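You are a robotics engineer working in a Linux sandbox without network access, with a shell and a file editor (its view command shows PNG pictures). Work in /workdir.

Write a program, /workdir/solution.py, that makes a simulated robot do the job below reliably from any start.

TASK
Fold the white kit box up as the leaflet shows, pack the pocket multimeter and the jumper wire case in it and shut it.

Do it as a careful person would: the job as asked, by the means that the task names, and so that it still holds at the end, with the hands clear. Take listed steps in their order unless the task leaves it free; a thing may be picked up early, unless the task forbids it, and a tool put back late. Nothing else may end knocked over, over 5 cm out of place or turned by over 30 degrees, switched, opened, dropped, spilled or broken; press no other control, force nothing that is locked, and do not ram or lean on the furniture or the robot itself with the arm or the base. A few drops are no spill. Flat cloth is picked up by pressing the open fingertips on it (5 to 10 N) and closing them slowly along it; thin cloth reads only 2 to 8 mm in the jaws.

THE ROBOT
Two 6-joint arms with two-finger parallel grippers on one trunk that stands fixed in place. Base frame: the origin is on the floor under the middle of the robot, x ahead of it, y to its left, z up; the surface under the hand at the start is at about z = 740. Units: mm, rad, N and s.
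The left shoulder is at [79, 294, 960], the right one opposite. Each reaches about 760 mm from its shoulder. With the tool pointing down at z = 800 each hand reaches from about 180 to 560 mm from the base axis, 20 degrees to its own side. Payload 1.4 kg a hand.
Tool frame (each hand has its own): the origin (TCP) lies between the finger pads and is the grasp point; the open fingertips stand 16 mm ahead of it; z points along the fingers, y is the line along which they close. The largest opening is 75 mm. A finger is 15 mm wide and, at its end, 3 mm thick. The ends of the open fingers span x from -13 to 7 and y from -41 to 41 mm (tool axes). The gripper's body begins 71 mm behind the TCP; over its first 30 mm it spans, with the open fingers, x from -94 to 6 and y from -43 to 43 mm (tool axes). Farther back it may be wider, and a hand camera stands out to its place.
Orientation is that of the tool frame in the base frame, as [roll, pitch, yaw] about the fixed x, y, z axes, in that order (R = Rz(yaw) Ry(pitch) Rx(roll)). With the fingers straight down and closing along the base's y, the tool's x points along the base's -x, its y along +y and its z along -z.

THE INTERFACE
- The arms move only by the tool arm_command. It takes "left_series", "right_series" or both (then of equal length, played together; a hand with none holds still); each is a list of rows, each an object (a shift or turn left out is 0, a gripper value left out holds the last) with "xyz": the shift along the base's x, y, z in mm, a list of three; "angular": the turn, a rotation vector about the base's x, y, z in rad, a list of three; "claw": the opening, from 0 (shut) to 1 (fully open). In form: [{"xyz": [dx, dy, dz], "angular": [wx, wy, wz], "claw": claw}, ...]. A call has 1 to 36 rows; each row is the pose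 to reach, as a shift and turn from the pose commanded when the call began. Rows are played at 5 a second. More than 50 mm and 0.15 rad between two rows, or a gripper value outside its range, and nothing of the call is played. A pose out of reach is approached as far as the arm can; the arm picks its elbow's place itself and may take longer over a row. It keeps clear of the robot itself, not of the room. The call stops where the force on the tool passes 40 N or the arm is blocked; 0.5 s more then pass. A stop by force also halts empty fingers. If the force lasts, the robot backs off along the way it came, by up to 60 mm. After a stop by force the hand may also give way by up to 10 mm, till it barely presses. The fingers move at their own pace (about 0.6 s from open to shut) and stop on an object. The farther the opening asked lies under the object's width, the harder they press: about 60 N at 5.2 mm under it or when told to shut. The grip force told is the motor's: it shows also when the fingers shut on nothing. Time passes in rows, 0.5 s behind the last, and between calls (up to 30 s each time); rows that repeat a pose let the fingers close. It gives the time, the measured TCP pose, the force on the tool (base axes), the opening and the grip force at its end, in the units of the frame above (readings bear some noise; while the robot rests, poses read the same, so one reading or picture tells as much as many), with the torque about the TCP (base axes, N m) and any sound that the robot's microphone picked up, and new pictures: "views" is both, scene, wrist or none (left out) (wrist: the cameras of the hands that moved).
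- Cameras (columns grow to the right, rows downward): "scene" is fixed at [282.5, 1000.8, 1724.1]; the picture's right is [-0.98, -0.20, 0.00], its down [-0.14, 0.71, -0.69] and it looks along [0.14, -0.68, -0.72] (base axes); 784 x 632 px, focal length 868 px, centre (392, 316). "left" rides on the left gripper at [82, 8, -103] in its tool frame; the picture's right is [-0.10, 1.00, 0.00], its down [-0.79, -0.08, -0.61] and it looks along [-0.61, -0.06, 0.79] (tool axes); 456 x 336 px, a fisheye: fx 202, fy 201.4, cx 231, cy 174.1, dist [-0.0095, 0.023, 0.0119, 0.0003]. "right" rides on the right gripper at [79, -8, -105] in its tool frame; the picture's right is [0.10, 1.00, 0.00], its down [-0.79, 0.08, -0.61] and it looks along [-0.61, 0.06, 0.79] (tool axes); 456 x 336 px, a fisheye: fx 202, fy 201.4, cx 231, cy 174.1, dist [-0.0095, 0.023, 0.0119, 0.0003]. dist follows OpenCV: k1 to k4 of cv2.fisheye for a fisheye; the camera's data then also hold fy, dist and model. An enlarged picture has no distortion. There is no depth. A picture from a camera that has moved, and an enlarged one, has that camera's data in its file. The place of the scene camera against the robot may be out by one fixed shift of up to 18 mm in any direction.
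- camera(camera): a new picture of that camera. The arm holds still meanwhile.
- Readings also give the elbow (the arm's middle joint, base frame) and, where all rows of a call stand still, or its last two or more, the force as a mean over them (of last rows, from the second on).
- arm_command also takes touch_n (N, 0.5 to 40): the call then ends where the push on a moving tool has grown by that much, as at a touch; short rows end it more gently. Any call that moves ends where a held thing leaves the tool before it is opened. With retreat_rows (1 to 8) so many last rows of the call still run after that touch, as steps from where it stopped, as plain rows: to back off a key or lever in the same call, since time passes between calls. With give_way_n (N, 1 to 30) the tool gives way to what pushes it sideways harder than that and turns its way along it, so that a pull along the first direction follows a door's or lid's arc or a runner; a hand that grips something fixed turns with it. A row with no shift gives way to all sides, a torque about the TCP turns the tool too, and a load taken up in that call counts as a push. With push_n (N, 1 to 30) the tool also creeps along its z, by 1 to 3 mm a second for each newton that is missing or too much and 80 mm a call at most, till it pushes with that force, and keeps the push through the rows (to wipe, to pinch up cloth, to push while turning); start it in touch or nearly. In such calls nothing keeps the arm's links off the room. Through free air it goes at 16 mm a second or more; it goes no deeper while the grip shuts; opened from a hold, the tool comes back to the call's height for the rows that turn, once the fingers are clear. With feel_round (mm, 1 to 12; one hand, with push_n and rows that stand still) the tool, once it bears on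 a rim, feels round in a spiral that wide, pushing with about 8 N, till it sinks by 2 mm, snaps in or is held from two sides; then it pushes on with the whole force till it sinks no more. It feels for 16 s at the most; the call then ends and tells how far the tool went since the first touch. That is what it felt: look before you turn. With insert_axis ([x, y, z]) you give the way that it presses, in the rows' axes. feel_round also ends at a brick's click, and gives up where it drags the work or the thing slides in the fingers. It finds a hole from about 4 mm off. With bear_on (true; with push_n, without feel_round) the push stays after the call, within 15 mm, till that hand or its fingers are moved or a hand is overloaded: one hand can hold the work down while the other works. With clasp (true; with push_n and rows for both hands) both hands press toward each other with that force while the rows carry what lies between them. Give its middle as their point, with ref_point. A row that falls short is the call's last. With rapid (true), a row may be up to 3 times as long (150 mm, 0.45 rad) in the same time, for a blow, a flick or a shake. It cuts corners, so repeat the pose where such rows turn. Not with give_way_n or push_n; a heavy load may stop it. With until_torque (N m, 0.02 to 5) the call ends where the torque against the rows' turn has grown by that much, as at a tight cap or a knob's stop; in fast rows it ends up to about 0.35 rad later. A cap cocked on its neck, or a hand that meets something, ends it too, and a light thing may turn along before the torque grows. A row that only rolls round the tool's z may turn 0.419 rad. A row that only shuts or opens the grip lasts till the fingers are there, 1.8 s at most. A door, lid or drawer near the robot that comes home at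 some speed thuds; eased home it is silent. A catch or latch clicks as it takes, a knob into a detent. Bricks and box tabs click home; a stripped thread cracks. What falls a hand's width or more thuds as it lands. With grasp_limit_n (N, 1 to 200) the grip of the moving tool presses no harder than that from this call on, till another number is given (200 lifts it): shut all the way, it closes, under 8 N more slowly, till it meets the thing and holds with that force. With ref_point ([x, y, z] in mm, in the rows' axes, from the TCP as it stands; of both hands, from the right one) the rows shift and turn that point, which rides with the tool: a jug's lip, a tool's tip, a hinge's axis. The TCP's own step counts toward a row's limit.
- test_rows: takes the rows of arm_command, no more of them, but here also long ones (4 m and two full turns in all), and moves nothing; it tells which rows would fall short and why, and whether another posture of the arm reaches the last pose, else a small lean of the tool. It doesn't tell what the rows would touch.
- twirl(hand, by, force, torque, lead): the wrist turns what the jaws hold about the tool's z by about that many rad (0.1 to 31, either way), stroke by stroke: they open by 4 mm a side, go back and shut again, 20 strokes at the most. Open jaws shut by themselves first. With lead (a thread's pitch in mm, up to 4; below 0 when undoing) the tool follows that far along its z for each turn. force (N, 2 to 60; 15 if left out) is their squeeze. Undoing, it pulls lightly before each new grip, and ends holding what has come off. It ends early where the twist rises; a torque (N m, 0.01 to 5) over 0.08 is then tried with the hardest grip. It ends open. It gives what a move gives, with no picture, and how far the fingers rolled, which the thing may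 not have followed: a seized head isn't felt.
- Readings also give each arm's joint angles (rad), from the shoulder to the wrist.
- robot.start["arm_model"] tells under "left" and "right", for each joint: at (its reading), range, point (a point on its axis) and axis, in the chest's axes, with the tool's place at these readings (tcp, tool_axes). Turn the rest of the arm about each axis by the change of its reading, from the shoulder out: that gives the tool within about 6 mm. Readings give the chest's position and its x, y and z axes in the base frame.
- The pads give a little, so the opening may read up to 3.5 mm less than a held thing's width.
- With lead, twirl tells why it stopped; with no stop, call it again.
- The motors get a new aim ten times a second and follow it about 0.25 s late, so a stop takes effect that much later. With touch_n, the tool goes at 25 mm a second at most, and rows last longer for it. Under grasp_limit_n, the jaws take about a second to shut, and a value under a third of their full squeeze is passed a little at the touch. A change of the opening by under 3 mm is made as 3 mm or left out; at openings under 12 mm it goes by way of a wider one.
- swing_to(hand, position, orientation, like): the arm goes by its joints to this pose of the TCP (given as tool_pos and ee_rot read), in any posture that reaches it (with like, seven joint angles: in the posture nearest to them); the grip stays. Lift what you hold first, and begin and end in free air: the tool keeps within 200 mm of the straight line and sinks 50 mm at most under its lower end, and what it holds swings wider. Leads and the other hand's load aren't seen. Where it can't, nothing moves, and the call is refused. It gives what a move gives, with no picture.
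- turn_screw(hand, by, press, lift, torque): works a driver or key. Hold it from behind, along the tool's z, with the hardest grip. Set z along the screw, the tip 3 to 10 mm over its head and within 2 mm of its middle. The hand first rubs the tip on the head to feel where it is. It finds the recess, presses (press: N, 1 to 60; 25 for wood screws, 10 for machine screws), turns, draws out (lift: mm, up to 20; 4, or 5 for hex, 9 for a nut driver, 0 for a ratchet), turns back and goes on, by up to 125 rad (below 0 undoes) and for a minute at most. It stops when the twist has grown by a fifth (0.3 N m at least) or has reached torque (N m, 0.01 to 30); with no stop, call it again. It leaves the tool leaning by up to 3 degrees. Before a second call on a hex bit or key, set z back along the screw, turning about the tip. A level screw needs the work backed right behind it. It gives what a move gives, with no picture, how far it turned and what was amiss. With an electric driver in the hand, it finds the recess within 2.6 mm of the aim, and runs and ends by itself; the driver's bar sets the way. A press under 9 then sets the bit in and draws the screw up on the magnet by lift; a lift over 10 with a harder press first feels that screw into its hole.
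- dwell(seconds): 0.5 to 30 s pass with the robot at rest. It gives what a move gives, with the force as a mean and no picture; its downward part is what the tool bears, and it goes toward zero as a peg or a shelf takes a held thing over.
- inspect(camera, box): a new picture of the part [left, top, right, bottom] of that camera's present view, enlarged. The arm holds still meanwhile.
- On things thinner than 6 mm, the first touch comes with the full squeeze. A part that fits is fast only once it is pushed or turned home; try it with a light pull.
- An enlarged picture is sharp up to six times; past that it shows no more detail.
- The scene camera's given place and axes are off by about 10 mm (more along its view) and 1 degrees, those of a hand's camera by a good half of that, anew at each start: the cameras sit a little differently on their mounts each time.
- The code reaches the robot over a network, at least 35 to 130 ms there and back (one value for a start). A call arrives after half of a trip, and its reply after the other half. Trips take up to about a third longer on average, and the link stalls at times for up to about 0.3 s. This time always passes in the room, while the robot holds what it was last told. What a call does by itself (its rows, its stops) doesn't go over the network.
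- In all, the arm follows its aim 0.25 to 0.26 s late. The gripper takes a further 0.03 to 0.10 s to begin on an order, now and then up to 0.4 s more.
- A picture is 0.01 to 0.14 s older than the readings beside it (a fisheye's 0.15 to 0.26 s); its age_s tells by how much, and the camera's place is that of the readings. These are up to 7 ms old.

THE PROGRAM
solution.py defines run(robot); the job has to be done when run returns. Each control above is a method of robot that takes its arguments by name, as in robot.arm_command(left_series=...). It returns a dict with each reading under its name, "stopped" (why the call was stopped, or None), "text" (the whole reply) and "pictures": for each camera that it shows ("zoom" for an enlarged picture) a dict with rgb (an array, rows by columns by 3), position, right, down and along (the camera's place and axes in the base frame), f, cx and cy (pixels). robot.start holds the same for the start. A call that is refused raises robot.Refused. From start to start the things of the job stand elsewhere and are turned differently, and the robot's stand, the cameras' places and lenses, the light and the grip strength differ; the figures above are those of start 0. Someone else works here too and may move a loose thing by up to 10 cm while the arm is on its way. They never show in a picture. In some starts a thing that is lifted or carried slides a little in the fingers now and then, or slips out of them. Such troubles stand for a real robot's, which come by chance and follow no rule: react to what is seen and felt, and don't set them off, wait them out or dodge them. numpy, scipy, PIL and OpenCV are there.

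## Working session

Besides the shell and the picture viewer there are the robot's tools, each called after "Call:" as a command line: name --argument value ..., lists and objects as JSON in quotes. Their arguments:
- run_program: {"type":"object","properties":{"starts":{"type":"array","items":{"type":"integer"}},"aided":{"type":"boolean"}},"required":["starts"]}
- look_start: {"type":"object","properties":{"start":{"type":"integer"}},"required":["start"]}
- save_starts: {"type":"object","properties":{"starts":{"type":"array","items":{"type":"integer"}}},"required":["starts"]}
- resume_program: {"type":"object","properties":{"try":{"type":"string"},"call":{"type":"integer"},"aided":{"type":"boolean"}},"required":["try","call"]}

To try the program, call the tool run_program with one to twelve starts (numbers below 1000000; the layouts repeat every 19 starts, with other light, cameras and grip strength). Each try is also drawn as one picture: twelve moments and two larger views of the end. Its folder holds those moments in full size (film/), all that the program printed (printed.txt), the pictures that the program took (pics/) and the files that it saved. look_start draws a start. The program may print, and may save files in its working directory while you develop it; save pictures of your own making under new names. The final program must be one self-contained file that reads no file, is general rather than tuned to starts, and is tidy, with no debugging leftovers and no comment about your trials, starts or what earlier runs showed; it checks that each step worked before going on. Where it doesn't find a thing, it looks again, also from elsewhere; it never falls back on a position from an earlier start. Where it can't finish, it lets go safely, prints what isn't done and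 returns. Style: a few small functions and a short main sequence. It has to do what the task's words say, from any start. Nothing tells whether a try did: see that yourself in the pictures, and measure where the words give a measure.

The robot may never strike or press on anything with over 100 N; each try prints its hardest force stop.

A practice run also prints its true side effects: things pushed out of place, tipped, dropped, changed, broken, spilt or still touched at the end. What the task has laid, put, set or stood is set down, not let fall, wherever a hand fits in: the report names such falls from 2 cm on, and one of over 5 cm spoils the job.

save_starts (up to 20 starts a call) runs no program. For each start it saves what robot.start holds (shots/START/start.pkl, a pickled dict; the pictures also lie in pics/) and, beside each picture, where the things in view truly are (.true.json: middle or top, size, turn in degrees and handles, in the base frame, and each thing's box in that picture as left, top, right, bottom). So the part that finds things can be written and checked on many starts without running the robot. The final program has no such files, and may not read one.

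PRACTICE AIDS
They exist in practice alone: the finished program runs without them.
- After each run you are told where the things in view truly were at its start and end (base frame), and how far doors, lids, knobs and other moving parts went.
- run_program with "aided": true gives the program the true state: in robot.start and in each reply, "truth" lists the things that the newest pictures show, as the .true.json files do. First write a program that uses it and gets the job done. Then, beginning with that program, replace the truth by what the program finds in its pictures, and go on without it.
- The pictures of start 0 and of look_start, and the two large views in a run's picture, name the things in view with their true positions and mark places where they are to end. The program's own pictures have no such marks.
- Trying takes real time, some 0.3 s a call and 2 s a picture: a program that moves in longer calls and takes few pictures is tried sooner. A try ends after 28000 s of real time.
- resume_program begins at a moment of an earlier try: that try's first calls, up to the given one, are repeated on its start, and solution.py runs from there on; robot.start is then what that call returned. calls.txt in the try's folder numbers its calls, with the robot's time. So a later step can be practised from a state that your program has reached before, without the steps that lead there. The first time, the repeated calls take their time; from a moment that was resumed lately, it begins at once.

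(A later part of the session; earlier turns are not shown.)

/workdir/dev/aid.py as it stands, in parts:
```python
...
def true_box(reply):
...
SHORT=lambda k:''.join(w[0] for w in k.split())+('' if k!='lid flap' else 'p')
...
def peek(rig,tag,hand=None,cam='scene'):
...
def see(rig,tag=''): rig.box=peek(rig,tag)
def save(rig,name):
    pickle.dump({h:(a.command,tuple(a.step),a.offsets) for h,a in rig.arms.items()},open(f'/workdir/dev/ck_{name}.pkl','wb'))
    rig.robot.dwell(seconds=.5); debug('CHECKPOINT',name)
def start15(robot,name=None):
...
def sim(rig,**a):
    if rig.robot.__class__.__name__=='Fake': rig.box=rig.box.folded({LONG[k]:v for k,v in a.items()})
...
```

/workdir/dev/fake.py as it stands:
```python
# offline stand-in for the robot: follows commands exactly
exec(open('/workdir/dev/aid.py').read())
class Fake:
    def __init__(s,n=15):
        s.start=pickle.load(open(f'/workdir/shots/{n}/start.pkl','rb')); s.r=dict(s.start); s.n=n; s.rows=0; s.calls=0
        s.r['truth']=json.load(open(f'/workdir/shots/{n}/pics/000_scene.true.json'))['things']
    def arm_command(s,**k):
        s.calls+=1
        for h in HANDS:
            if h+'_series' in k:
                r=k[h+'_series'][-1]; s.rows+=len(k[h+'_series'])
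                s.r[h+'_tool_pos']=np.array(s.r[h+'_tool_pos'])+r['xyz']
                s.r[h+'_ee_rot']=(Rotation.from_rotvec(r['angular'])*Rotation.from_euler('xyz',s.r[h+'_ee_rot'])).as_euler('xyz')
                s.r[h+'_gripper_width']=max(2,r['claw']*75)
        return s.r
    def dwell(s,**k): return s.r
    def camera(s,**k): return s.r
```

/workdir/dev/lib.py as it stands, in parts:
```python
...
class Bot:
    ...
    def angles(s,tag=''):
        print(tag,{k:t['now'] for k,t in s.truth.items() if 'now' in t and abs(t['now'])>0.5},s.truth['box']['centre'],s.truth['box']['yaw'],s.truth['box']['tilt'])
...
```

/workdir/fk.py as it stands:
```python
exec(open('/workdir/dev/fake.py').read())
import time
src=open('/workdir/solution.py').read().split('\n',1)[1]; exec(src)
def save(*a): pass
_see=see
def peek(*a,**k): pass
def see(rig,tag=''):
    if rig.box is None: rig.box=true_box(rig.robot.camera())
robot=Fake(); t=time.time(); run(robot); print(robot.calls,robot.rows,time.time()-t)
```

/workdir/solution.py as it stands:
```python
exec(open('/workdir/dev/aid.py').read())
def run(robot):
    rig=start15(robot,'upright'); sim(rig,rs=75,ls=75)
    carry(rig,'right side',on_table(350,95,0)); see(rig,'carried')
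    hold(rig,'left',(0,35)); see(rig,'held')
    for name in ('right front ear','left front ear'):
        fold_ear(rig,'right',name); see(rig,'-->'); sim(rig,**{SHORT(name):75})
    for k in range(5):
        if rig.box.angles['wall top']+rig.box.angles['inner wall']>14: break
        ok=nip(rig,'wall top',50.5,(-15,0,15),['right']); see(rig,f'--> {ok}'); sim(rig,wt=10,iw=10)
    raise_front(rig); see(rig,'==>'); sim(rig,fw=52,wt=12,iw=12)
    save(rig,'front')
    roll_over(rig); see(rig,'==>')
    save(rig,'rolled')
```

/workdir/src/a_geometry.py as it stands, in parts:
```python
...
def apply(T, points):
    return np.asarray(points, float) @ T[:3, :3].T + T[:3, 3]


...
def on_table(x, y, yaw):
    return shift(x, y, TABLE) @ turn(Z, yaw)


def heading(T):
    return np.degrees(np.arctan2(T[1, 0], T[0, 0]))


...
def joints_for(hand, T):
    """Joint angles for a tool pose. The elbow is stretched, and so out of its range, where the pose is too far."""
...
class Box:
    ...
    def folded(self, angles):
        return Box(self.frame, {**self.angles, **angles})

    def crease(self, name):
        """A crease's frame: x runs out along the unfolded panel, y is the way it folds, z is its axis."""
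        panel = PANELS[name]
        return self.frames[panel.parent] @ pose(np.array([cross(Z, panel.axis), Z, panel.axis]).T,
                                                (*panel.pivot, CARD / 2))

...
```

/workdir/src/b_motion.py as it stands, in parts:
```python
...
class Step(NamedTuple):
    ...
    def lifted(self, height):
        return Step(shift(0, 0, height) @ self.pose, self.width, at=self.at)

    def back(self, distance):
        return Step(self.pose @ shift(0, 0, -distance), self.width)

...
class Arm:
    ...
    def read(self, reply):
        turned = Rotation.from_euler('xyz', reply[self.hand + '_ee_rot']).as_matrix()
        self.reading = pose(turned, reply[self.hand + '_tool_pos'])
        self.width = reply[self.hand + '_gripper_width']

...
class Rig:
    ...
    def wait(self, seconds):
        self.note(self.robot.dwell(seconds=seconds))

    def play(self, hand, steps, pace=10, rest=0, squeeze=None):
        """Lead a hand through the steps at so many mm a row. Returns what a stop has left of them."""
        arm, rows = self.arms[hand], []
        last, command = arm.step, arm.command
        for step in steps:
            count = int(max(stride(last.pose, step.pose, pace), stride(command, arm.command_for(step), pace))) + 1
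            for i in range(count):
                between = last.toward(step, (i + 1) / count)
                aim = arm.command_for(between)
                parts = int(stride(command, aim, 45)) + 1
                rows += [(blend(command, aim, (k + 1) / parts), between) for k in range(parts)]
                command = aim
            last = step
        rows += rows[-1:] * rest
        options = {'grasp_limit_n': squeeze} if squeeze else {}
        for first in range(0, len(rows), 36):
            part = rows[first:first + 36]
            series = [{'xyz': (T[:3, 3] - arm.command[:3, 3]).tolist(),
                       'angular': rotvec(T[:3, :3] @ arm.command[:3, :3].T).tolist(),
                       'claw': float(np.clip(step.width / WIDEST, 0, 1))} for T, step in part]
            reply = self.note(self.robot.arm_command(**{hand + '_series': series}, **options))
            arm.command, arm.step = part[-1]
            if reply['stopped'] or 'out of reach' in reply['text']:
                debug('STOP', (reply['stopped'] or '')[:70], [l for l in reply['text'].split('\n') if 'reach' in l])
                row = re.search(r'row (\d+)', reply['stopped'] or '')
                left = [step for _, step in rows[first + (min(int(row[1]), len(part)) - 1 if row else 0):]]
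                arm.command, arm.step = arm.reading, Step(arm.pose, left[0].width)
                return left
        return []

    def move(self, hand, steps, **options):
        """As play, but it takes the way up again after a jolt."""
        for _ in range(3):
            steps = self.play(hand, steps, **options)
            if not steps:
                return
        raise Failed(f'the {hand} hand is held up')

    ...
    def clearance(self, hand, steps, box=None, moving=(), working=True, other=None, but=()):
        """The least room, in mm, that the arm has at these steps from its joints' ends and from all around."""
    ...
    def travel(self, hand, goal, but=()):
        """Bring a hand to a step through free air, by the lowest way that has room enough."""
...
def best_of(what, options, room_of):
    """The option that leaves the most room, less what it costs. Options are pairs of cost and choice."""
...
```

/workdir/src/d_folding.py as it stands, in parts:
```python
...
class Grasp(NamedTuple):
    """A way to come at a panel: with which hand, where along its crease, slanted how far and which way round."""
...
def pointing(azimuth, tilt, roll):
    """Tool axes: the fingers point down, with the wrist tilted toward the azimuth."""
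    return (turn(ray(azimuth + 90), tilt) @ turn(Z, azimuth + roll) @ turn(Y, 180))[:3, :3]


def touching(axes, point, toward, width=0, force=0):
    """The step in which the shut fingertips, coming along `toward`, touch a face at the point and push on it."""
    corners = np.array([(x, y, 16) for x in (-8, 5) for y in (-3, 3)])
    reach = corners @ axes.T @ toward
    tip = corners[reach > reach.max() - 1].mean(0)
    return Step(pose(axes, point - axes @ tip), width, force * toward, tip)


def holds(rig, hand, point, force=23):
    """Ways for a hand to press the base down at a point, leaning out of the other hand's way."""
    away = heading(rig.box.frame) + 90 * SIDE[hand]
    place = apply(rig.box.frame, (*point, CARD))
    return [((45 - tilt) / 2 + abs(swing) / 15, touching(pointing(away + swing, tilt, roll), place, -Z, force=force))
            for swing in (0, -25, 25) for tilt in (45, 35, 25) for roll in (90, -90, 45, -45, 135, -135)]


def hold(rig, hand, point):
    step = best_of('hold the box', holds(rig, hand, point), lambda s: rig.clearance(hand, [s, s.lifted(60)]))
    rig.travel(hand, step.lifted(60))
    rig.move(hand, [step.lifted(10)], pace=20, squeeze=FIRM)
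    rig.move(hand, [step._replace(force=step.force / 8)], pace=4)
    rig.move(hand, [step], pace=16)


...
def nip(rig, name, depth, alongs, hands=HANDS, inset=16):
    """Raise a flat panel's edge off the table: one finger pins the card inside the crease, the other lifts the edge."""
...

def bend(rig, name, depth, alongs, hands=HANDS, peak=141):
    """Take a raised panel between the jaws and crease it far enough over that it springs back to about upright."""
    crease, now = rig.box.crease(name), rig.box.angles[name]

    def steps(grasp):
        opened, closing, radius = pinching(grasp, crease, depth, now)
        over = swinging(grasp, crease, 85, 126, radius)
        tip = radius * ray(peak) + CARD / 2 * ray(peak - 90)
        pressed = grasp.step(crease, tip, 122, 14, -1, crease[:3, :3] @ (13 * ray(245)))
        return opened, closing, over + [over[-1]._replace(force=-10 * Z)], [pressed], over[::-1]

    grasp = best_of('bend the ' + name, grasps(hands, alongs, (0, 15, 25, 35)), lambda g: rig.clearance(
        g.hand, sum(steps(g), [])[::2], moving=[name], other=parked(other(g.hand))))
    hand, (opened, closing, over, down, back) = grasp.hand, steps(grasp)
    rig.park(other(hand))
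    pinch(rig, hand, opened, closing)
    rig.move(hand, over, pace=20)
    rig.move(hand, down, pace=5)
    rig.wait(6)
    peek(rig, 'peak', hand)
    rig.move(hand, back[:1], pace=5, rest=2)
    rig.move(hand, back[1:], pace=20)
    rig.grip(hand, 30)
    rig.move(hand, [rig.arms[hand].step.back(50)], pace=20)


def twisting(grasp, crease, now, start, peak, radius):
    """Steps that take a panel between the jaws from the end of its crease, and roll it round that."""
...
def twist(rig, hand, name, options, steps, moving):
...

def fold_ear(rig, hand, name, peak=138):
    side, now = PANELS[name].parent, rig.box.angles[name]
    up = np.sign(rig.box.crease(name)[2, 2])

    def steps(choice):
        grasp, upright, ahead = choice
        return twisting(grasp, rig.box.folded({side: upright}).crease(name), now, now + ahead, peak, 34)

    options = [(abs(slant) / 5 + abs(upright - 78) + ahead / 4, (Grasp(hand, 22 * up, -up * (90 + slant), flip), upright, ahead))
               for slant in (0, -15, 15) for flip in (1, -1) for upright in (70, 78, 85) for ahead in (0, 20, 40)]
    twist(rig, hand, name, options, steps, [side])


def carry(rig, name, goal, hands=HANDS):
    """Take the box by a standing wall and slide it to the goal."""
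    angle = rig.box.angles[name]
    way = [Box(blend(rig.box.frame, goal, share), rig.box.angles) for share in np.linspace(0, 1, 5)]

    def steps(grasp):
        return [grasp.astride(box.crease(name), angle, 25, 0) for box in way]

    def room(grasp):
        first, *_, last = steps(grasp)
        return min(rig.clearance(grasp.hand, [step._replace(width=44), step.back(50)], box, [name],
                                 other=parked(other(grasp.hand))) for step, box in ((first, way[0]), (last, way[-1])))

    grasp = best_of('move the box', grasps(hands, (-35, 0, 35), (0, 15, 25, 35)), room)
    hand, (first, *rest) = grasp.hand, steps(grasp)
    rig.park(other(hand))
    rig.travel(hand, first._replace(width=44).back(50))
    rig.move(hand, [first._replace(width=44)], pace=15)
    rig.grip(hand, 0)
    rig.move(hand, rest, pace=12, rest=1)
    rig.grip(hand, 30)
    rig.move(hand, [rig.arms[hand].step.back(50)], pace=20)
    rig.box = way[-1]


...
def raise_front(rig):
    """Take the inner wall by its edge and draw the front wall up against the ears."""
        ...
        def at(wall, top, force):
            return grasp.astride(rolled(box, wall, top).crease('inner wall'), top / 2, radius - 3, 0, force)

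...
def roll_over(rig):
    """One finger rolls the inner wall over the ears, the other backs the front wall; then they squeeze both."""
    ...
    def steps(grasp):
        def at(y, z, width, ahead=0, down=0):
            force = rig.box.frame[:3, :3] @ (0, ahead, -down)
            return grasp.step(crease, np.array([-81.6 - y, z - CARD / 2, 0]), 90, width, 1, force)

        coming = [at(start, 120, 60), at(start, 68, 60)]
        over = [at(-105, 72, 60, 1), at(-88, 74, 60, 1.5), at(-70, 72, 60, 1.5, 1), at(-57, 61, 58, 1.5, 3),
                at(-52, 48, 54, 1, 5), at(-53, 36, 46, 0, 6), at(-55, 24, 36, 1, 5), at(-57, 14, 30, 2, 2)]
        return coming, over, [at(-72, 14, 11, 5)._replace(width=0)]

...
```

Call:
resume_program --try "041_start15" --call 208 --aided true

```text
start 15: the program crashed; ended at 440 s after 13 calls; force stops 0; side effects: kit box is still touched; picture: runs/042_start15/film.png
truly, at the start (base frame, mm): white kit box middle [408.0, 105.0, 741.0], turned 5.0 degrees; pocket multimeter middle [339.0, -268.0, 751.0], turned -165.0 degrees; white kit box inside top [408.0, 107.0, 743.0], turned 5.0 degrees; jumper wire case middle [467.0, -211.0, 749.0], turned 131.0 degrees; white kit box inner wall middle [421.0, -53.0, 741.0], turned to 0.0 degrees (shut 90.0, open 0.0); white kit box wall top middle [419.0, -26.0, 741.0], turned to -0.0 degrees (shut 90.0, open 0.0); white kit box left front ear middle [297.0, -12.0, 741.0], turned to -0.0 degrees (shut 90.0, open 0.0); white kit box lid flap middle [383.0, 405.0, 741.0], turned to 0.0 degrees (shut 90.0, open 0.0); white kit box front wall middle [417.0, 0.0, 741.0], turned to -0.0 degrees (shut 90.0, open 0.0); white kit box left lid wing middle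 [281.0, 304.0, 741.0], turned to 0.0 degrees (shut 90.0, open 0.0); white kit box lid middle [391.0, 310.0, 741.0], turned to 0.0 degrees (shut 90.0, open 0.0); white kit box right front ear middle [537.0, 8.0, 741.0], turned to -0.0 degrees (shut 90.0, open 0.0); white kit box left back ear middle [280.0, 200.0, 741.0], turned to 0.0 degrees (shut 90.0, open 0.0); white kit box left side middle [288.0, 95.0, 741.0], turned to 0.0 degrees (shut 90.0, open 0.0); white kit box right lid wing middle [501.0, 322.0, 741.0], turned to 0.0 degrees (shut 90.0, open 0.0); white kit box back wall middle [399.0, 210.0, 741.0], turned to -0.0 degrees (shut 90.0, open 0.0)
truly, at the end (base frame, mm): white kit box middle [363.0, 97.0, 741.0], turned 0.0 degrees; pocket multimeter middle [339.0, -268.0, 751.0], turned -165.0 degrees; white kit box inside top [363.0, 99.0, 743.0], turned 0.0 degrees; jumper wire case middle [467.0, -211.0, 749.0], turned 131.0 degrees; white kit box back wall middle [364.0, 202.0, 741.0], turned to 0.1 degrees (shut 90.0, open 0.0); white kit box right side middle [460.0, 97.0, 765.0], turned to 89.1 degrees (shut 90.0, open 0.0); white kit box left side middle [263.0, 97.0, 765.0], turned to 80.8 degrees (shut 90.0, open 0.0); white kit box left back ear middle [263.0, 202.0, 764.0], turned to -1.3 degrees (shut 90.0, open 0.0); white kit box right back ear middle [468.0, 200.0, 765.0], turned to -16.5 degrees (shut 90.0, open 0.0); white kit box front wall middle [363.0, -8.0, 742.0], turned to 0.0 degrees (shut 90.0, open 0.0); white kit box lid middle [364.0, 302.0, 741.0], turned to -0.1 degrees (shut 90.0, open 0.0); white kit box wall top middle [363.0, -35.0, 742.0], turned to -0.0 degrees (shut 90.0, open 0.0); white kit box left front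 ear middle [262.0, -10.0, 765.0], turned to -1.2 degrees (shut 90.0, open 0.0); white kit box right front ear middle [468.0, -10.0, 765.0], turned to -16.0 degrees (shut 90.0, open 0.0); white kit box left lid wing middle [254.0, 306.0, 742.0], turned to 0.3 degrees (shut 90.0, open 0.0); white kit box right lid wing middle [474.0, 305.0, 742.0], turned to 0.6 degrees (shut 90.0, open 0.0)
truly, parts that move: white kit box inner wall turns from 90 (shut) to 0 (open) degrees: 0 at the start, 0 to 0 on the way, -0 at the end; white kit box wall top turns from 90 (shut) to 0 (open) degrees: -0 at the start, -0.1 to -0 on the way, -0 at the end; white kit box left front ear turns from 90 (shut) to 0 (open) degrees: -0 at the start, -3.7 to 0.1 on the way, -1.2 at the end; white kit box lid flap turns from 90 (shut) to 0 (open) degrees: 0 at the start, 0 to 0 on the way, 0 at the end; white kit box front wall turns from 90 (shut) to 0 (open) degrees: -0 at the start, -0 to 0.3 on the way, 0 at the end; white kit box left lid wing turns from 90 (shut) to 0 (open) degrees: 0 at the start, 0 to 0.3 on the way, 0.3 at the end; white kit box lid turns from 90 (shut) to 0 (open) degrees: 0 at the start, -0.1 to 0.2 on the way, -0.1 at the end; white kit box right front ear turns from 90 (shut) to 0 (open) degrees: -0 at the start, -35.3 to -0 on the way, -16 at the end
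[423.3] start 378,94,1.3 rs=88 ls=81 rfe=-16 lfe=-1 rbe=-17 lbe=-1
plan move the box left 0 0 -1 47.0 joints
[432.1] carried 363,97,-0.2 rs=89 ls=81 rfe=-16 lfe=-1 rbe=-16 lbe=-1
plan hold the box z[-0.0, -0.71, -0.71] x[-0.71, 0.5, -0.5] 50.2 base
[439.8] held 363,97,-0.2 rs=89 ls=81 rfe=-16 lfe=-1 rbe=-16 lbe=-1
plan fold the right front ear right -22.0 75.0 1 85 0 -17.7 arm
Traceback (most recent call last):
  File "solution.py", line 7, in run
    fold_ear(rig,'right',name); see(rig,'-->'); sim(rig,**{SHORT(name):75})
    ~~~~~~~~^^^^^^^^^^^^^^^^^^
  File "/workdir/src/d_folding.py", line 189, in fold_ear
    twist(rig, hand, name, options, steps, [side])
    ~~~~~^^^^^^^^^^^^^^^^^^^^^^^^^^^^^^^^^^^^^^^^^
  File "/workdir/src/d_folding.py", line 165, in twist
    choice = best_of('fold the ' + name, options, lambda c: rig.clearance(hand, sum(steps(c), [])[::2], moving=moving))
  File "/workdir/src/b_motion.py", line 196, in best_of
    raise Failed(f'no room to {what}')
<run_path>.Failed: no room to fold the right front ear
```

```bash
cd /workdir && python - <<'E'
s=open('src/d_folding.py').read()
a=s.index('def holds('); b=s.index('    rig.travel(hand, step.lifted(60))')
s=s[:a]+'''def holds(rig, hand, y, force=23):
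    """Ways for a hand to press the base down, leaning out of the other hand's way."""
    away = heading(rig.box.frame) + 90 * SIDE[hand]
    return [((45 - tilt) / 2 + abs(swing) / 8 + abs(abs(roll) - 90) / 3 + abs(x) / 20,
             touching(pointing(away + swing, tilt, roll), apply(rig.box.frame, (x, y, CARD)), -Z, force=force))
            for swing in (0, -25, 25) for tilt in (45, 35, 25) for roll in (90, -90, 60, -60, 120, -120)
            for x in (0, -30, 30)]


def hold(rig, hand, y):
    step = best_of('hold the box', holds(rig, hand, y), lambda s: rig.clearance(hand, [s, s.lifted(60)]))
'''+s[b:]
open('src/d_folding.py','w').write(s)
E
sed -i "s/hold(rig,'left',(0,35))/hold(rig,'left',50)/; s/sim(rig,rs=75,ls=75)/sim(rig,rs=88,ls=81,rfe=-16,rbe=-16)/" solution.py
python fk.py | grep -v '^[a-z_]*:' | cut -c1-150 | grep plan
```

```text
plan move the box left 0 0 -1 23.1 joints
plan hold the box z[0.0, -0.71, -0.71] x[-1.0, -0.0, -0.0] 20.2 right back ear
plan fold the right front ear right -22.0 75.0 1 85 0 21.4 arm
plan fold the left front ear right 22.0 -75.0 1 85 40 30.7 arm
plan raise the wall top right 15 -12 1 18.7 stand
plan raise the front wall right 0 0 1 28.7 joints
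plan roll the wall over right 0 -12 1 29.0 right front ear
```

Call:
resume_program --try "041_start15" --call 208 --aided true

```text
start 15: the program ran to its end; ended at 623 s after 107 calls; force stops 0; side effects: kit box is still touched; picture: runs/043_start15/film.png
truly, at the start (base frame, mm): white kit box middle [408.0, 105.0, 741.0], turned 5.0 degrees; pocket multimeter middle [339.0, -268.0, 751.0], turned -165.0 degrees; white kit box inside top [408.0, 107.0, 743.0], turned 5.0 degrees; jumper wire case middle [467.0, -211.0, 749.0], turned 131.0 degrees; white kit box inner wall middle [421.0, -53.0, 741.0], turned to 0.0 degrees (shut 90.0, open 0.0); white kit box wall top middle [419.0, -26.0, 741.0], turned to -0.0 degrees (shut 90.0, open 0.0); white kit box left front ear middle [297.0, -12.0, 741.0], turned to -0.0 degrees (shut 90.0, open 0.0); white kit box lid flap middle [383.0, 405.0, 741.0], turned to 0.0 degrees (shut 90.0, open 0.0); white kit box front wall middle [417.0, 0.0, 741.0], turned to -0.0 degrees (shut 90.0, open 0.0); white kit box left lid wing middle [281.0, 304.0, 741.0], turned to 0.0 degrees (shut 90.0, open 0.0); white kit box lid middle [391.0, 310.0, 741.0], turned to 0.0 degrees (shut 90.0, open 0.0); white kit box right front ear middle [537.0, 8.0, 741.0], turned to -0.0 degrees (shut 90.0, open 0.0); white kit box left back ear middle [280.0, 200.0, 741.0], turned to 0.0 degrees (shut 90.0, open 0.0); white kit box left side middle [288.0, 95.0, 741.0], turned to 0.0 degrees (shut 90.0, open 0.0); white kit box right lid wing middle [501.0, 322.0, 741.0], turned to 0.0 degrees (shut 90.0, open 0.0); white kit box back wall middle [399.0, 210.0, 741.0], turned to -0.0 degrees (shut 90.0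, open 0.0)
truly, at the end (base frame, mm): white kit box middle [362.0, 98.0, 741.0], turned 0.0 degrees; pocket multimeter middle [339.0, -268.0, 751.0], turned -165.0 degrees; white kit box inside top [362.0, 100.0, 743.0], turned 0.0 degrees; jumper wire case middle [467.0, -211.0, 749.0], turned 131.0 degrees; white kit box inner wall middle [362.0, -3.0, 803.0], turned to 71.3 degrees (shut 90.0, open 0.0); white kit box back wall middle [363.0, 203.0, 741.0], turned to 0.2 degrees (shut 90.0, open 0.0); white kit box wall top middle [362.0, -15.0, 781.0], turned to 2.3 degrees (shut 90.0, open 0.0); white kit box front wall middle [362.0, 2.0, 760.0], turned to 51.8 degrees (shut 90.0, open 0.0); white kit box right front ear middle [431.0, 16.0, 767.0], turned to 83.6 degrees (shut 90.0, open 0.0); white kit box left front ear middle [290.0, 15.0, 769.0], turned to 80.0 degrees (shut 90.0, open 0.0); white kit box left back ear middle [262.0, 203.0, 764.0], turned to -1.1 degrees (shut 90.0, open 0.0); white kit box right back ear middle [468.0, 201.0, 764.0], turned to -16.3 degrees (shut 90.0, open 0.0); white kit box left side middle [262.0, 98.0, 765.0], turned to 80.5 degrees (shut 90.0, open 0.0); white kit box right side middle [461.0, 98.0, 765.0], turned to 85.2 degrees (shut 90.0, open 0.0); white kit box lid middle [363.0, 303.0, 742.0], turned to -0.2 degrees (shut 90.0, open 0.0); white kit box left lid wing middle [253.0, 307.0, 742.0], turned to 0.2 degrees (shut 90.0, open 0.0)
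truly, parts that move: white kit box inner wall turns from 90 (shut) to 0 (open) degrees: 0 at the start, -0.2 to 124.4 on the way, 71.3 at the end; white kit box wall top turns from 90 (shut) to 0 (open) degrees: -0 at the start, -0.4 to 14.1 on the way, 2.3 at the end; white kit box left front ear turns from 90 (shut) to 0 (open) degrees: -0 at the start, -1.2 to 136 on the way, 80 at the end; white kit box lid flap turns from 90 (shut) to 0 (open) degrees: 0 at the start, 0 to 0 on the way, 0 at the end; white kit box front wall turns from 90 (shut) to 0 (open) degrees: -0 at the start, -0.2 to 91.1 on the way, 51.8 at the end; white kit box left lid wing turns from 90 (shut) to 0 (open) degrees: 0 at the start, 0 to 0.3 on the way, 0.2 at the end; white kit box lid turns from 90 (shut) to 0 (open) degrees: 0 at the start, -0.2 to 0 on the way, -0.2 at the end; white kit box right front ear turns from 90 (shut) to 0 (open) degrees: -0 at the start, -16 to 138.2 on the way, 83.6 at the end
front ear
[561.7] rocked 362,97,-0.2 rs=86 ls=77 rfe=80 lfe=80 rbe=-16 lbe=-1 wt=9 iw=36| r [ -25.1 -131.3 -1.4][ -24.9 -168.1 20.6] e[-9.2 -8.2 -9.6][-1.9 2.4 -1. ] w42.9 F[-1 0 15]
[564.6] --> True 362,98,-0.2 rs=86 ls=77 rfe=80 lfe=80 rbe=-16 lbe=-1 iw=16
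plan raise the front wall right 15 0 1 26.1 joints
[577.8] gripped 362,98,-0.2 rs=86 ls=76 rfe=80 lfe=80 rbe=-16 lbe=-1 fw=9 wt=14 iw=45| r [ -23.2 -142.1 42. ][ -23.3 -147.9 41.6] e[ -1.5 -12.3 2. ][-2.3 0.7 -0.2] w5.8 F[-1 -3 1]
[588.0] peak 362,98,-0.3 rs=83 ls=76 rfe=88 lfe=88 rbe=-16 lbe=-1 fw=83 wt=2 iw=16| r [-24.5 -76.5 87.9][-24.5 -78.4 88.2] e[-3.1 -0.5 -2.1][-0.1 0.5 -0.2] w1.9 F[ 0 -5 -1]
[594.5] ==> 362,98,-0.3 rs=83 ls=76 rfe=81 lfe=80 rbe=-16 lbe=-1 fw=46 wt=2 iw=19
CHECKPOINT front
plan roll the wall over right 0 -12 1 27.5 right front ear
[600.4] over 362,98,-0.3 rs=82 ls=76 rfe=85 lfe=82 rbe=-16 lbe=-1 fw=64 wt=6 iw=28| r [ 1.1 -102.4 77.4][ 1. -162.2 76.6] e[0.9 2.5 5. ][ 0.8 -0.2 -0.1] w59.8 F[-1 -1 1]
[601.6] over 362,98,-0.3 rs=82 ls=76 rfe=87 lfe=86 rbe=-16 lbe=-1 fw=76 wt=6 iw=28| r [ 1.2 -85.3 79.4][ 1.5 -145.1 78.5] e[1.1 2.5 5. ][ 0.9 -0.4 0.3] w59.8 F[-1 -4 0]
[602.9] over 362,98,-0.3 rs=82 ls=76 rfe=91 lfe=91 rbe=-16 lbe=-1 fw=91 wt=7 iw=30| r [ 0.8 -65.1 76.7][ 1. -124.9 75.5] e[0.7 4.8 4.1][ 1.1 -0.4 0.1] w59.8 F[-4 -4 3]
[604.2] over 362,98,-0.3 rs=82 ls=76 rfe=96 lfe=93 rbe=-16 lbe=-1 fw=91 wt=12 iw=43| r [ 0.5 -58. 69.8][ 0.6 -114.6 69.4] e[ 0.4 -0.4 8.6][0.4 0. 0.1] w56.6 F[ 0 -2 5]
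[606.0] over 362,98,-0.3 rs=82 ls=77 rfe=96 lfe=93 rbe=-16 lbe=-1 fw=91 wt=13 iw=62| r [ 0.1 -54.4 60.6][ 0.6 -107.8 60.4] e[ 0.3 -2.1 12.5][0.2 0. 0.5] w53.4 F[-2 -3 8]
[607.2] over 362,98,-0.2 rs=82 ls=79 rfe=94 lfe=92 rbe=-16 lbe=-1 fw=91 wt=13 iw=82| r [ -0.5 -54. 50.8][ -0.4 -99.6 50.4] e[-0.2 -0.8 14.5][0.5 0.2 0.2] w45.6 F[ 0 -4 11]
[608.3] over 362,98,-0.2 rs=82 ls=80 rfe=94 lfe=92 rbe=-16 lbe=-1 fw=91 wt=14 iw=91| r [ -0.4 -53.6 47. ][ -0.2 -89.8 46.4] e[ 0. 1. 22.7][0.9 0.5 0.4] w36.2 F[-4 -5 14]
[610.1] over 362,98,-0.2 rs=82 ls=81 rfe=91 lfe=91 rbe=-16 lbe=-1 fw=91 wt=12 iw=101| r [ 2. -48. 41.7][ 2.1 -78.7 40.5] e[ 2.2 8. 27.1][ 2.3 -0.4 0.3] w30.7 F[-3 -2 12]
[] ['stopped', 'text', 'truth', 'pictures']
[613.4] squeezed 362,98,-0.1 rs=84 ls=83 rfe=90 lfe=90 rbe=-16 lbe=-1 fw=91 wt=10 iw=118| r [ 2.4 -59.5 42.5][ 2.2 -76.8 41.7] e[ 2.5 8.8 28.1][ 2.4 -0.5 -0.5] w17.4 F[-2 -9 10]
[621.6] ==> 362,98,-0.3 rs=85 ls=80 rfe=84 lfe=80 rbe=-16 lbe=-1 fw=52 wt=2 iw=71
CHECKPOINT rolled
```

```bash
cd /workdir && grep -n "ear\|gripped\|peak" runs/043_start15/printed.txt | head -9 | cut -c1-220; python - <<'E'
s=open('src/d_folding.py').read()
s=s.replace('''        tip = radius * ray(peak) + CARD / 2 * ray(peak - 90)
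        pressed = grasp.step(crease, tip, 122, 14, -1, crease[:3, :3] @ (13 * ray(245)))
        return opened, closing, over + [over[-1]._replace(force=-10 * Z)], [pressed], over[::-1]
''','''        pressed = [grasp.step(crease, radius * ray(angle) + CARD / 2 * ray(angle - 90), lean, width, -1,
                              crease[:3, :3] @ (push * ray(248)))
                   for angle, lean, width, push in ((137, 122, 14, 13), (145, 112, 20, 21), (153, 108, 22, force))]
        return opened, closing, over + [over[-1]._replace(force=-10 * Z)], pressed, pressed[1::-1] + over[:0:-1]
''').replace("hands=HANDS, peak=141)","hands=HANDS, force=29)")
s=s.replace('''    rig.move(hand, down, pace=5)
    rig.wait(6)
    peek(rig, 'peak', hand)
    rig.move(hand, back[:1], pace=5, rest=2)
    rig.move(hand, back[1:], pace=20)
''','''    for st in down:
        rig.move(hand, [st], pace=6)
        peek(rig, 'down', hand)
    rig.wait(10)
    peek(rig, 'peak', hand)
    rig.move(hand, back[:3], pace=10, rest=2)
    rig.move(hand, back[3:], pace=20)
''').replace("17)","15)")
open('src/d_folding.py','w').write(s)
E
grep -n "15)" src/d_folding.py; cat > solution.py <<'E'
exec(open('/workdir/dev/aid.py').read())
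def run(robot):
    rig=start15(robot,'sides'); sim(rig,rs=75,ls=75)
    carry(rig,'right side',on_table(350,95,0)); see(rig,'carried')
    for name in ('right side','left side'):
        bend(rig,name,47,(-35,0,35)); see(rig,'==>')
    save(rig,'upright')
E
python fk.py | grep -v '^[a-z_]*:' | cut -c1-150 | grep plan
```

```text
4:plan hold the box z[-0.01, -0.71, -0.71] x[-1.0, 0.01, 0.0] 18.9 right back ear
6:plan fold the right front ear right -22.0 75.0 1 85 0 6.2 joints
7:[452.5] gripped 362,98,-0.5 rs=84 ls=81 rfe=-16 lfe=-1 rbe=-16 lbe=-1| r [ 109.1 -119.9 25. ][ 110.9 -119.4 24.8] e[ 0.5 -2.7 4.1][-0.4 0.2 -0.2] w1.9 F[-6 -4 2]
8:[470.1] peak 362,98,-0.5 rs=85 ls=81 rfe=138 lfe=-1 rbe=-16 lbe=-1| r [ 70.5 -46.7 29.9][ 69.1 -47.9 30. ] e[-1.7 0.6 5.8][ 0.9 0.9 -0.3] w1.9 F[-4 -4 0]
10:plan fold the left front ear right 22.0 -75.0 1 78 40 23.7 stand
11:[483.9] gripped 362,98,-0.4 rs=86 ls=77 rfe=80 lfe=39 rbe=-16 lbe=-1| r [-79.8 -99. 29.8][ -81.4 -100.4 29.4] e[3.9 0. 1.4][ 0.1 -0.8 0.4] w2.1 F[ 0 -2 0]
12:[497.2] peak 362,98,-0.3 rs=86 ls=76 rfe=80 lfe=136 rbe=-16 lbe=-1| r [-81.8 -49. 28.6][-80.3 -50.5 28.9] e[2.2 7.1 0.5][ 1.9 -1.3 -1.7] w2.1 F[-1 1 0]
14:plan raise the wall top right 15 -12 1 26.0 right front ear
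17:plan raise the wall top right 15 -12 1 26.0 right front ear
104:    bite = min(depth * ray(now)[1], 15)
106:    closing, down = [], -3 * Z * (bite < 15)
172:    rig.move(hand, coming[1:], pace=15)
192:               for slant in (0, -15, 15) for flip in (1, -1) for upright in (70, 78, 85) for ahead in (0, 20, 40)]
213:    rig.move(hand, [first._replace(width=44)], pace=15)
242:    grasp = best_of('raise the front wall', grasps(['right'], (-15, 0, 15), (0, 15, 25)), lambda g: rig.clearance(
plan move the box left 0 35 -1 29.4 joints
plan bend the right side left 0 0 -1 39.2 joints
plan bend the left side left 0 0 1 40.6 joints
```

Call:
resume_program --try "035_start15" --call 151 --aided true

```text
start 15: the program crashed; ended at 383 s after 22 calls; force stops 0; side effects: kit box right side is still touched; picture: runs/044_start15/film.png
truly, at the start (base frame, mm): white kit box middle [408.0, 105.0, 741.0], turned 5.0 degrees; pocket multimeter middle [339.0, -268.0, 751.0], turned -165.0 degrees; white kit box inside top [408.0, 107.0, 743.0], turned 5.0 degrees; jumper wire case middle [467.0, -211.0, 749.0], turned 131.0 degrees; white kit box inner wall middle [421.0, -53.0, 741.0], turned to 0.0 degrees (shut 90.0, open 0.0); white kit box wall top middle [419.0, -26.0, 741.0], turned to -0.0 degrees (shut 90.0, open 0.0); white kit box left front ear middle [297.0, -12.0, 741.0], turned to -0.0 degrees (shut 90.0, open 0.0); white kit box lid flap middle [383.0, 405.0, 741.0], turned to 0.0 degrees (shut 90.0, open 0.0); white kit box front wall middle [417.0, 0.0, 741.0], turned to -0.0 degrees (shut 90.0, open 0.0); white kit box left lid wing middle [281.0, 304.0, 741.0], turned to 0.0 degrees (shut 90.0, open 0.0); white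 kit box lid middle [391.0, 310.0, 741.0], turned to 0.0 degrees (shut 90.0, open 0.0); white kit box right front ear middle [537.0, 8.0, 741.0], turned to -0.0 degrees (shut 90.0, open 0.0); white kit box left back ear middle [280.0, 200.0, 741.0], turned to 0.0 degrees (shut 90.0, open 0.0); white kit box left side middle [288.0, 95.0, 741.0], turned to 0.0 degrees (shut 90.0, open 0.0); white kit box right lid wing middle [501.0, 322.0, 741.0], turned to 0.0 degrees (shut 90.0, open 0.0); white kit box back wall middle [399.0, 210.0, 741.0], turned to -0.0 degrees (shut 90.0, open 0.0)
truly, at the end (base frame, mm): white kit box middle [352.0, 95.0, 741.0], turned -1.0 degrees; pocket multimeter middle [339.0, -268.0, 751.0], turned -165.0 degrees; white kit box inside top [352.0, 97.0, 743.0], turned -1.0 degrees; jumper wire case middle [467.0, -211.0, 749.0], turned 131.0 degrees; white kit box right side middle [439.0, 93.0, 763.0], turned to 114.9 degrees (shut 90.0, open 0.0); white kit box right back ear middle [445.0, 197.0, 764.0], turned to -7.9 degrees (shut 90.0, open 0.0); white kit box right front ear middle [440.0, -14.0, 764.0], turned to -7.7 degrees (shut 90.0, open 0.0); white kit box back wall middle [355.0, 200.0, 741.0], turned to 0.0 degrees (shut 90.0, open 0.0); white kit box front wall middle [350.0, -10.0, 742.0], turned to 0.1 degrees (shut 90.0, open 0.0); white kit box wall top middle [349.0, -37.0, 742.0], turned to -0.1 degrees (shut 90.0, open 0.0); white kit box left side middle [250.0, 97.0, 764.0], turned to 74.5 degrees (shut 90.0, open 0.0); white kit box inner wall middle [349.0, -64.0, 742.0], turned to -0.0 degrees (shut 90.0, open 0.0); white kit box left back ear middle [252.0, 202.0, 764.0], turned to 0.2 degrees (shut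 90.0, open 0.0); white kit box right lid wing middle [467.0, 301.0, 742.0], turned to 0.6 degrees (shut 90.0, open 0.0); white kit box left front ear middle [247.0, -10.0, 764.0], turned to 0.1 degrees (shut 90.0, open 0.0); white kit box lid middle [357.0, 300.0, 742.0], turned to -0.0 degrees (shut 90.0, open 0.0)
truly, parts that move: white kit box inner wall turns from 90 (shut) to 0 (open) degrees: 0 at the start, 0 to 0 on the way, -0 at the end; white kit box wall top turns from 90 (shut) to 0 (open) degrees: -0 at the start, -0.1 to -0 on the way, -0.1 at the end; white kit box left front ear turns from 90 (shut) to 0 (open) degrees: -0 at the start, -0 to 0.1 on the way, 0.1 at the end; white kit box lid flap turns from 90 (shut) to 0 (open) degrees: 0 at the start, 0 to 0 on the way, 0 at the end; white kit box front wall turns from 90 (shut) to 0 (open) degrees: -0 at the start, -0 to 0.3 on the way, 0.1 at the end; white kit box left lid wing turns from 90 (shut) to 0 (open) degrees: 0 at the start, 0 to 0.3 on the way, 0.3 at the end; white kit box lid turns from 90 (shut) to 0 (open) degrees: 0 at the start, -0.1 to 0.1 on the way, -0 at the end; white kit box right front ear turns from 90 (shut) to 0 (open) degrees: -0 at the start, -7.7 to -0 on the way, -7.7 at the end
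[335.6] start 411,101,4.9 rs=75 ls=75
plan move the box left 0 35 -1 30.8 joints
[346.2] carried 357,96,0.1 rs=76 ls=75
plan bend the right side left 0 0 -1 35.6 joints
[356.6] gripped 356,95,-0.6 rs=83 ls=75| l [100.3 8.6 35.1][98.1 8.5 35.4] e[-1.7 0.3 1.9][0.1 0.3 0.1] w2.2 F[ 1 -1 1]
[363.9] down 357,96,-0.7 rs=140 ls=75 rfe=-7 rbe=-7| l [68.6 6.8 16.6][56.7 6.8 9.5] e[-5.8 -0.5 -7.5][ 0.1 1.1 -0.8] w13.8 F[ 5 -2 9]
STOP stopped in row 19 (left hand): the arm was blocked (hand on something  []
STOP stopped in row 30 (left hand): the arm was blocked (hand on something  []
STOP stopped in row 29 (left hand): the arm was blocked (hand on something  []
Traceback (most recent call last):
  File "solution.py", line 6, in run
    bend(rig,name,47,(-35,0,35)); see(rig,'==>')
    ~~~~^^^^^^^^^^^^^^^^^^^^^^^^
  File "/workdir/src/d_folding.py", line 149, in bend
    rig.move(hand, [st], pace=6)
    ~~~~~~~~^^^^^^^^^^^^^^^^^^^^
  File "/workdir/src/b_motion.py", line 118, in move
    raise Failed(f'the {hand} hand is held up')
<run_path>.Failed: the left hand is held up
```

```bash
cd /workdir && grep -h "blocked" runs/*/printed.txt | cut -c1-330 | sort | uniq | sort -k1,1 | awk '{ if (length($0)>100) print }' | head -5; tail -8 runs/044_start15/calls.txt | cut -c1-400; sed -i "s/(reply\['stopped'\] or '')\[:70\]/(reply['stopped'] or '')[:200]/" src/b_motion.py; python - <<'E'
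s=open('/workdir/src/d_folding.py').read()
s=s.replace("crease[:3, :3] @ (push * ray(248)))","crease[:3, :3] @ (-5, -push, 0))").replace("((137, 122, 14, 13), (145, 112, 20, 21), (153, 108, 22, force))","((139, 122, 14, 12), (146, 112, 20, 20), (153, 108, 22, force))").replace("rig.move(hand, [st], pace=6)\n        peek(rig, 'down', hand)","rig.move(hand, [st], pace=14)\n        peek(rig, 'down', hand)").replace("force=29)","force=27)")
open('/workdir/src/d_folding.py','w').write(s)
E
```

```text
STOP stopped in row 15 (left hand): the arm was blocked (hand on something outside); the commanded pose is now the measured one []
STOP stopped in row 4 (left hand): the arm was blocked (hand on something outside); the commanded pose is now the measured one []
166 356.6 s arm_command
167 356.7 s camera
168 361.1 s arm_command
169 363.9 s arm_command
170 364.0 s camera
171 369.4 s arm_command
172 376.5 s arm_command
173 383.4 s arm_command
```

Call:
resume_program --try "035_start15" --call 151 --aided true

```text
start 15: the program ran to its end; ended at 430 s after 53 calls; force stops 0; side effects: none; picture: runs/045_start15/film.png
truly, at the start (base frame, mm): white kit box middle [408.0, 105.0, 741.0], turned 5.0 degrees; pocket multimeter middle [339.0, -268.0, 751.0], turned -165.0 degrees; white kit box inside top [408.0, 107.0, 743.0], turned 5.0 degrees; jumper wire case middle [467.0, -211.0, 749.0], turned 131.0 degrees; white kit box inner wall middle [421.0, -53.0, 741.0], turned to 0.0 degrees (shut 90.0, open 0.0); white kit box wall top middle [419.0, -26.0, 741.0], turned to -0.0 degrees (shut 90.0, open 0.0); white kit box left front ear middle [297.0, -12.0, 741.0], turned to -0.0 degrees (shut 90.0, open 0.0); white kit box lid flap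 middle [383.0, 405.0, 741.0], turned to 0.0 degrees (shut 90.0, open 0.0); white kit box front wall middle [417.0, 0.0, 741.0], turned to -0.0 degrees (shut 90.0, open 0.0); white kit box left lid wing middle [281.0, 304.0, 741.0], turned to 0.0 degrees (shut 90.0, open 0.0); white kit box lid middle [391.0, 310.0, 741.0], turned to 0.0 degrees (shut 90.0, open 0.0); white kit box right front ear middle [537.0, 8.0, 741.0], turned to -0.0 degrees (shut 90.0, open 0.0); white kit box left back ear middle [280.0, 200.0, 741.0], turned to 0.0 degrees (shut 90.0, open 0.0); white kit box left side middle [288.0, 95.0, 741.0], turned to 0.0 degrees (shut 90.0, open 0.0); white kit box right lid wing middle [501.0, 322.0, 741.0], turned to 0.0 degrees (shut 90.0, open 0.0); white kit box back wall middle [399.0, 210.0, 741.0], turned to -0.0 degrees (shut 90.0, open 0.0)
truly, at the end (base frame, mm): white kit box middle [361.0, 94.0, 741.0], turned -1.0 degrees; pocket multimeter middle [339.0, -268.0, 751.0], turned -165.0 degrees; white kit box inside top [361.0, 96.0, 743.0], turned -1.0 degrees; jumper wire case middle [467.0, -211.0, 749.0], turned 131.0 degrees; white kit box left side middle [265.0, 95.0, 765.0], turned to 92.8 degrees (shut 90.0, open 0.0); white kit box left back ear middle [249.0, 194.0, 766.0], turned to -40.5 degrees (shut 90.0, open 0.0); white kit box left front ear middle [246.0, -5.0, 766.0], turned to -40.2 degrees (shut 90.0, open 0.0); white kit box back wall middle [362.0, 200.0, 741.0], turned to 0.0 degrees (shut 90.0, open 0.0); white kit box front wall middle [360.0, -11.0, 742.0], turned to 0.3 degrees (shut 90.0, open 0.0); white kit box wall top middle [360.0, -38.0, 742.0], turned to -0.1 degrees (shut 90.0, open 0.0); white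 kit box right side middle [456.0, 93.0, 765.0], turned to 93.3 degrees (shut 90.0, open 0.0); white kit box inner wall middle [359.0, -64.0, 742.0], turned to -0.0 degrees (shut 90.0, open 0.0); white kit box left lid wing middle [253.0, 304.0, 742.0], turned to 0.3 degrees (shut 90.0, open 0.0); white kit box right back ear middle [475.0, 191.0, 766.0], turned to -43.0 degrees (shut 90.0, open 0.0); white kit box lid middle [363.0, 300.0, 741.0], turned to -0.0 degrees (shut 90.0, open 0.0); white kit box right front ear middle [475.0, -6.0, 766.0], turned to -42.5 degrees (shut 90.0, open 0.0)
truly, parts that move: white kit box inner wall turns from 90 (shut) to 0 (open) degrees: 0 at the start, 0 to 0 on the way, -0 at the end; white kit box wall top turns from 90 (shut) to 0 (open) degrees: -0 at the start, -0.1 to -0 on the way, -0.1 at the end; white kit box left front ear turns from 90 (shut) to 0 (open) degrees: -0 at the start, -75.7 to 0.1 on the way, -40.2 at the end; white kit box lid flap turns from 90 (shut) to 0 (open) degrees: 0 at the start, 0 to 0 on the way, 0 at the end; white kit box front wall turns from 90 (shut) to 0 (open) degrees: -0 at the start, -0 to 0.5 on the way, 0.3 at the end; white kit box left lid wing turns from 90 (shut) to 0 (open) degrees: 0 at the start, 0 to 0.3 on the way, 0.3 at the end; white kit box lid turns from 90 (shut) to 0 (open) degrees: 0 at the start, -0.1 to 0.1 on the way, -0 at the end; white kit box right front ear turns from 90 (shut) to 0 (open) degrees: -0 at the start, -78.7 to -0 on the way, -42.5 at the end
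[335.6] start 411,101,4.9 rs=75 ls=75
plan move the box left 0 35 -1 30.8 joints
[346.2] carried 355,96,0.1 rs=76 ls=75
plan bend the right side left 0 0 -1 36.7 joints
[356.6] gripped 356,96,-0.4 rs=84 ls=75| l [99.6 7.5 33.9][97.4 7.5 34.2] e[-0.7 0.6 0.7][-0.1 0.1 0.2] w2.2 F[ 0 -1 1]
[362.6] down 356,96,-0.1 rs=139 ls=75 rfe=-5 rbe=-5| l [68.5 5.4 17.8][55.8 5.4 10.1] e[-4.8 -0.6 -5.8][-0.1 0.8 -0.4] w14.9 F[ 4 1 11]
[364.7] down 356,96,-0.1 rs=144 ls=75 rfe=-15 rbe=-15| l [64.2 7.5 12.9][46.2 7.6 6. ] e[-5.7 1.4 -7.4][ 0.5 1.1 -0.3] w19.2 F[ 3 -1 20]
[366.2] down 356,96,-0.1 rs=147 ls=75 rfe=-22 rbe=-23| l [61.4 8.9 6.4][39.1 9.1 -0.4] e[ -7.4 2.7 -11. ][ 1. 1. -0.4] w23.4 F[ 3 -2 26]
[376.8] peak 356,96,-0.2 rs=162 ls=74 rfe=-79 rbe=-79| l [58. 9.2 0.8][35.5 9.4 -5.6] e[-10.9 3. -16.2][ 0.9 2.1 -0.6] w23.4 F[ 7 -2 21]
[389.0] ==> 356,97,-0.5 rs=93 ls=74 rfe=-43 rbe=-43
plan bend the left side left 0 0 1 37.8 joints
[399.0] gripped 362,96,-0.5 rs=93 ls=82 rfe=-43 rbe=-43| l [-102.9 8.1 34.3][-105. 8.1 34.1] e[1.9 1. 0.8][ 0.2 -1.1 0.2] w2.2 F[ 0 1 -1]
[404.9] down 359,94,-0.5 rs=93 ls=139 rfe=-43 lfe=-4 rbe=-43 lbe=-4| l [-62.6 9.1 11.6][-75.1 9.2 19.3] e[ 2.5 0. -4.4][-0.3 -0.3 -0.3] w14.7 F[-6 0 11]
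[406.5] down 360,94,-0.6 rs=93 ls=143 rfe=-43 lfe=-12 rbe=-43 lbe=-12| l [-55.6 8.2 9.8][-73.1 8.2 16.9] e[ 1.4 -0.7 -3.5][-0.4 0. 0.2] w18.9 F[-3 0 18]
[407.6] down 360,94,-0.6 rs=93 ls=145 rfe=-43 lfe=-18 rbe=-43 lbe=-18| l [-50.9 8.1 7.6][-72.7 8. 14.8] e[ 0.7 -0.8 -2.8][-0.5 0.4 0.1] w23.0 F[-3 0 26]
[418.2] peak 360,94,-0.6 rs=93 ls=162 rfe=-43 lfe=-76 rbe=-43 lbe=-76| l [-47. 8.3 1.2][-68.9 8.3 8. ] e[ 4.4 -0.7 -9.2][-0.5 -0.7 -0. ] w22.9 F[-3 -1 22]
[428.6] ==> 361,94,-0.5 rs=93 ls=93 rfe=-42 lfe=-40 rbe=-43 lbe=-40
CHECKPOINT upright
```

```bash
cd /workdir && tail -1 runs/045_start15/calls.txt; python - <<'E'
s=open('src/d_folding.py').read()
a=s.index('def fold_ear('); b=s.index('def carry(')
s=s[:a]+'''def fold_ear(rig, hand, name):
    side, now = PANELS[name].parent, rig.box.angles[name]
    up = np.sign(rig.box.crease(name)[2, 2])
    crease = rig.box.folded({side: 87}).crease(name)

    def steps(choice):
        grasp, ahead, peak = choice
        return twisting(grasp, crease, now, now + ahead, peak, 39)

    options = [(abs(slant) / 5 + ahead / 4 + (peak < 150) * 20 + (150 - peak) / 4,
                (Grasp(hand, 27 * up, -up * (90 + slant), flip), ahead, peak))
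               for slant in (0, -15, 15) for flip in (1, -1) for ahead in (0, 20, 40) for peak in (150, 120, 90)
               if peak > 1.7 * now + 10]
    twist(rig, hand, name, options, steps, [side])


'''+s[b:]
a=s.index("        over = [at(-105"); b=s.index("        return coming, over, [at(-72")
s=s[:a]+'''        over = [at(-105, 74, 60, 1), at(-85, 77, 60, 1.5), at(-65, 76, 60, 2, 1), at(-52, 64, 60, 2, 4),
                at(-46, 49, 56, 1, 7), at(-49, 35, 48, 0, 9), at(-55, 25, 36, 0, 8), at(-60, 16, 27, 1, 6)]
'''+s[b:]
s=s.replace("at(-72, 14, 11, 5)","at(-72, 14, 11, 4, 4)").replace("at(start, 68, 60)","at(start, 70, 60)")
open('src/d_folding.py','w').write(s)
E
cat > solution.py <<'E'
exec(open('/workdir/dev/aid.py').read())
def run(robot):
    rig=start15(robot,'upright'); sim(rig,rs=93,ls=93,rfe=-42,rbe=-42,lfe=-42,lbe=-42)
    if robot.__class__.__name__=='Fake': rig.box=Box(on_table(360,96,0),rig.box.angles)
    hold(rig,'left',50); see(rig,'held')
    for name in ('right front ear','left front ear'):
        for k in range(3):
            if rig.box.angles[name]>83: break
            fold_ear(rig,'right',name); see(rig,'-->'); sim(rig,**{SHORT(name):55+33*k})
    for k in range(5):
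        if rig.box.angles['wall top']+rig.box.angles['inner wall']>14: break
        ok=nip(rig,'wall top',50.5,(-15,0,15),['right']); see(rig,f'--> {ok}'); sim(rig,wt=10,iw=10)
    raise_front(rig); see(rig,'==>'); sim(rig,fw=52,wt=12,iw=12)
    save(rig,'front')
    roll_over(rig); see(rig,'==>')
    save(rig,'rolled')
E
python fk.py | grep -v '^[a-z_]*:' | cut -c1-150 | grep plan
```

```text
204 429.8 s dwell
plan hold the box z[0.0, -0.71, -0.71] x[-1.0, -0.0, -0.0] 25.9 right side
plan fold the right front ear right -27.0 75.0 1 40 120 39.9 joints
plan fold the right front ear right -27.0 75.0 1 0 120 62.4 arm
plan fold the left front ear right 27.0 -105.0 -1 0 90 5.3 joints
plan fold the left front ear right 27.0 -90.0 1 0 150 16.7 stand
plan raise the wall top right 15 -12 1 17.5 left front ear
plan raise the front wall right 0 0 1 21.9 joints
plan roll the wall over right 0 0 1 17.3 right front ear
```

```bash
cd /workdir && cat > dev/t.py <<'E'
exec(open('/workdir/dev/fake.py').read())
def peek(*a,**k): pass
def see(rig,tag=''):
    if rig.box is None: rig.box=true_box(rig.robot.camera())
robot=Fake(); rig=start15(robot,'upright'); rig.box=Box(on_table(360,96,0)); sim(rig,rs=93,ls=93,rfe=55,rbe=-42,lfe=-42,lbe=-42)
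hold(rig,'left',50)
name='right front ear'; up=-1; crease = rig.box.folded({'right side': 87}).crease(name)
for slant in (0,-15,15,-30,30):
  for flip in (1,-1):
    st=sum(twisting(Grasp('right',27*up,-up*(90+slant),flip),crease,55,55,150,39),[])
    r=[(round(rig.clearance('right',[s],moving=['right side'])),rig.tightest) for s in (st[1],st[7],st[12])]
    print(slant,flip,r,joints_for('right',st[12].pose)*57.3)
E
python dev/t.py
```

```text
plan hold the box z[0.0, -0.71, -0.71] x[-1.0, -0.0, -0.0] 25.9 right side
0 1 [(22, 'joints'), (27, 'joints'), (35, 'joints')] [37.5 70.2 39.3 72.9 88.2 97.5]
0 -1 [(-155, 'joints'), (-12, 'joints'), (-31, 'joints')] [ 46.7  82.7  13.8  85.6  87.8 -73.4]
-15 1 [(84, 'stand'), (75, 'stand'), (-31, 'joints')] [ 42.8  82.2  13.8  89.6 102.6 103. ]
-15 -1 [(-152, 'joints'), (0, 'joints'), (-31, 'joints')] [ 51.3  84.7  13.8  88.9 101.6 -68.3]
15 1 [(-31, 'joints'), (-31, 'joints'), (53, 'joints')] [32.5 69.  45.9 66.9 73.4 92.6]
15 -1 [(-157, 'joints'), (-27, 'joints'), (27, 'joints')] [ 41.6  71.2  36.1  71.9  73.3 -78. ]
-30 1 [(99, 'arm'), (66, 'left side'), (-31, 'joints')] [ 47.8  83.3  13.8  94.7 116.3 109.9]
-30 -1 [(-151, 'joints'), (8, 'joints'), (-31, 'joints')] [ 55.2  87.9  13.8  93.5 114.5 -62.2]
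30 1 [(-55, 'joints'), (-38, 'joints'), (53, 'stand')] [28.1 72.1 46.7 65.  58.6 87.8]
30 -1 [(-160, 'joints'), (-48, 'joints'), (51, 'joints')] [ 36.3  67.6  45.2  66.   58.4 -82.6]
```

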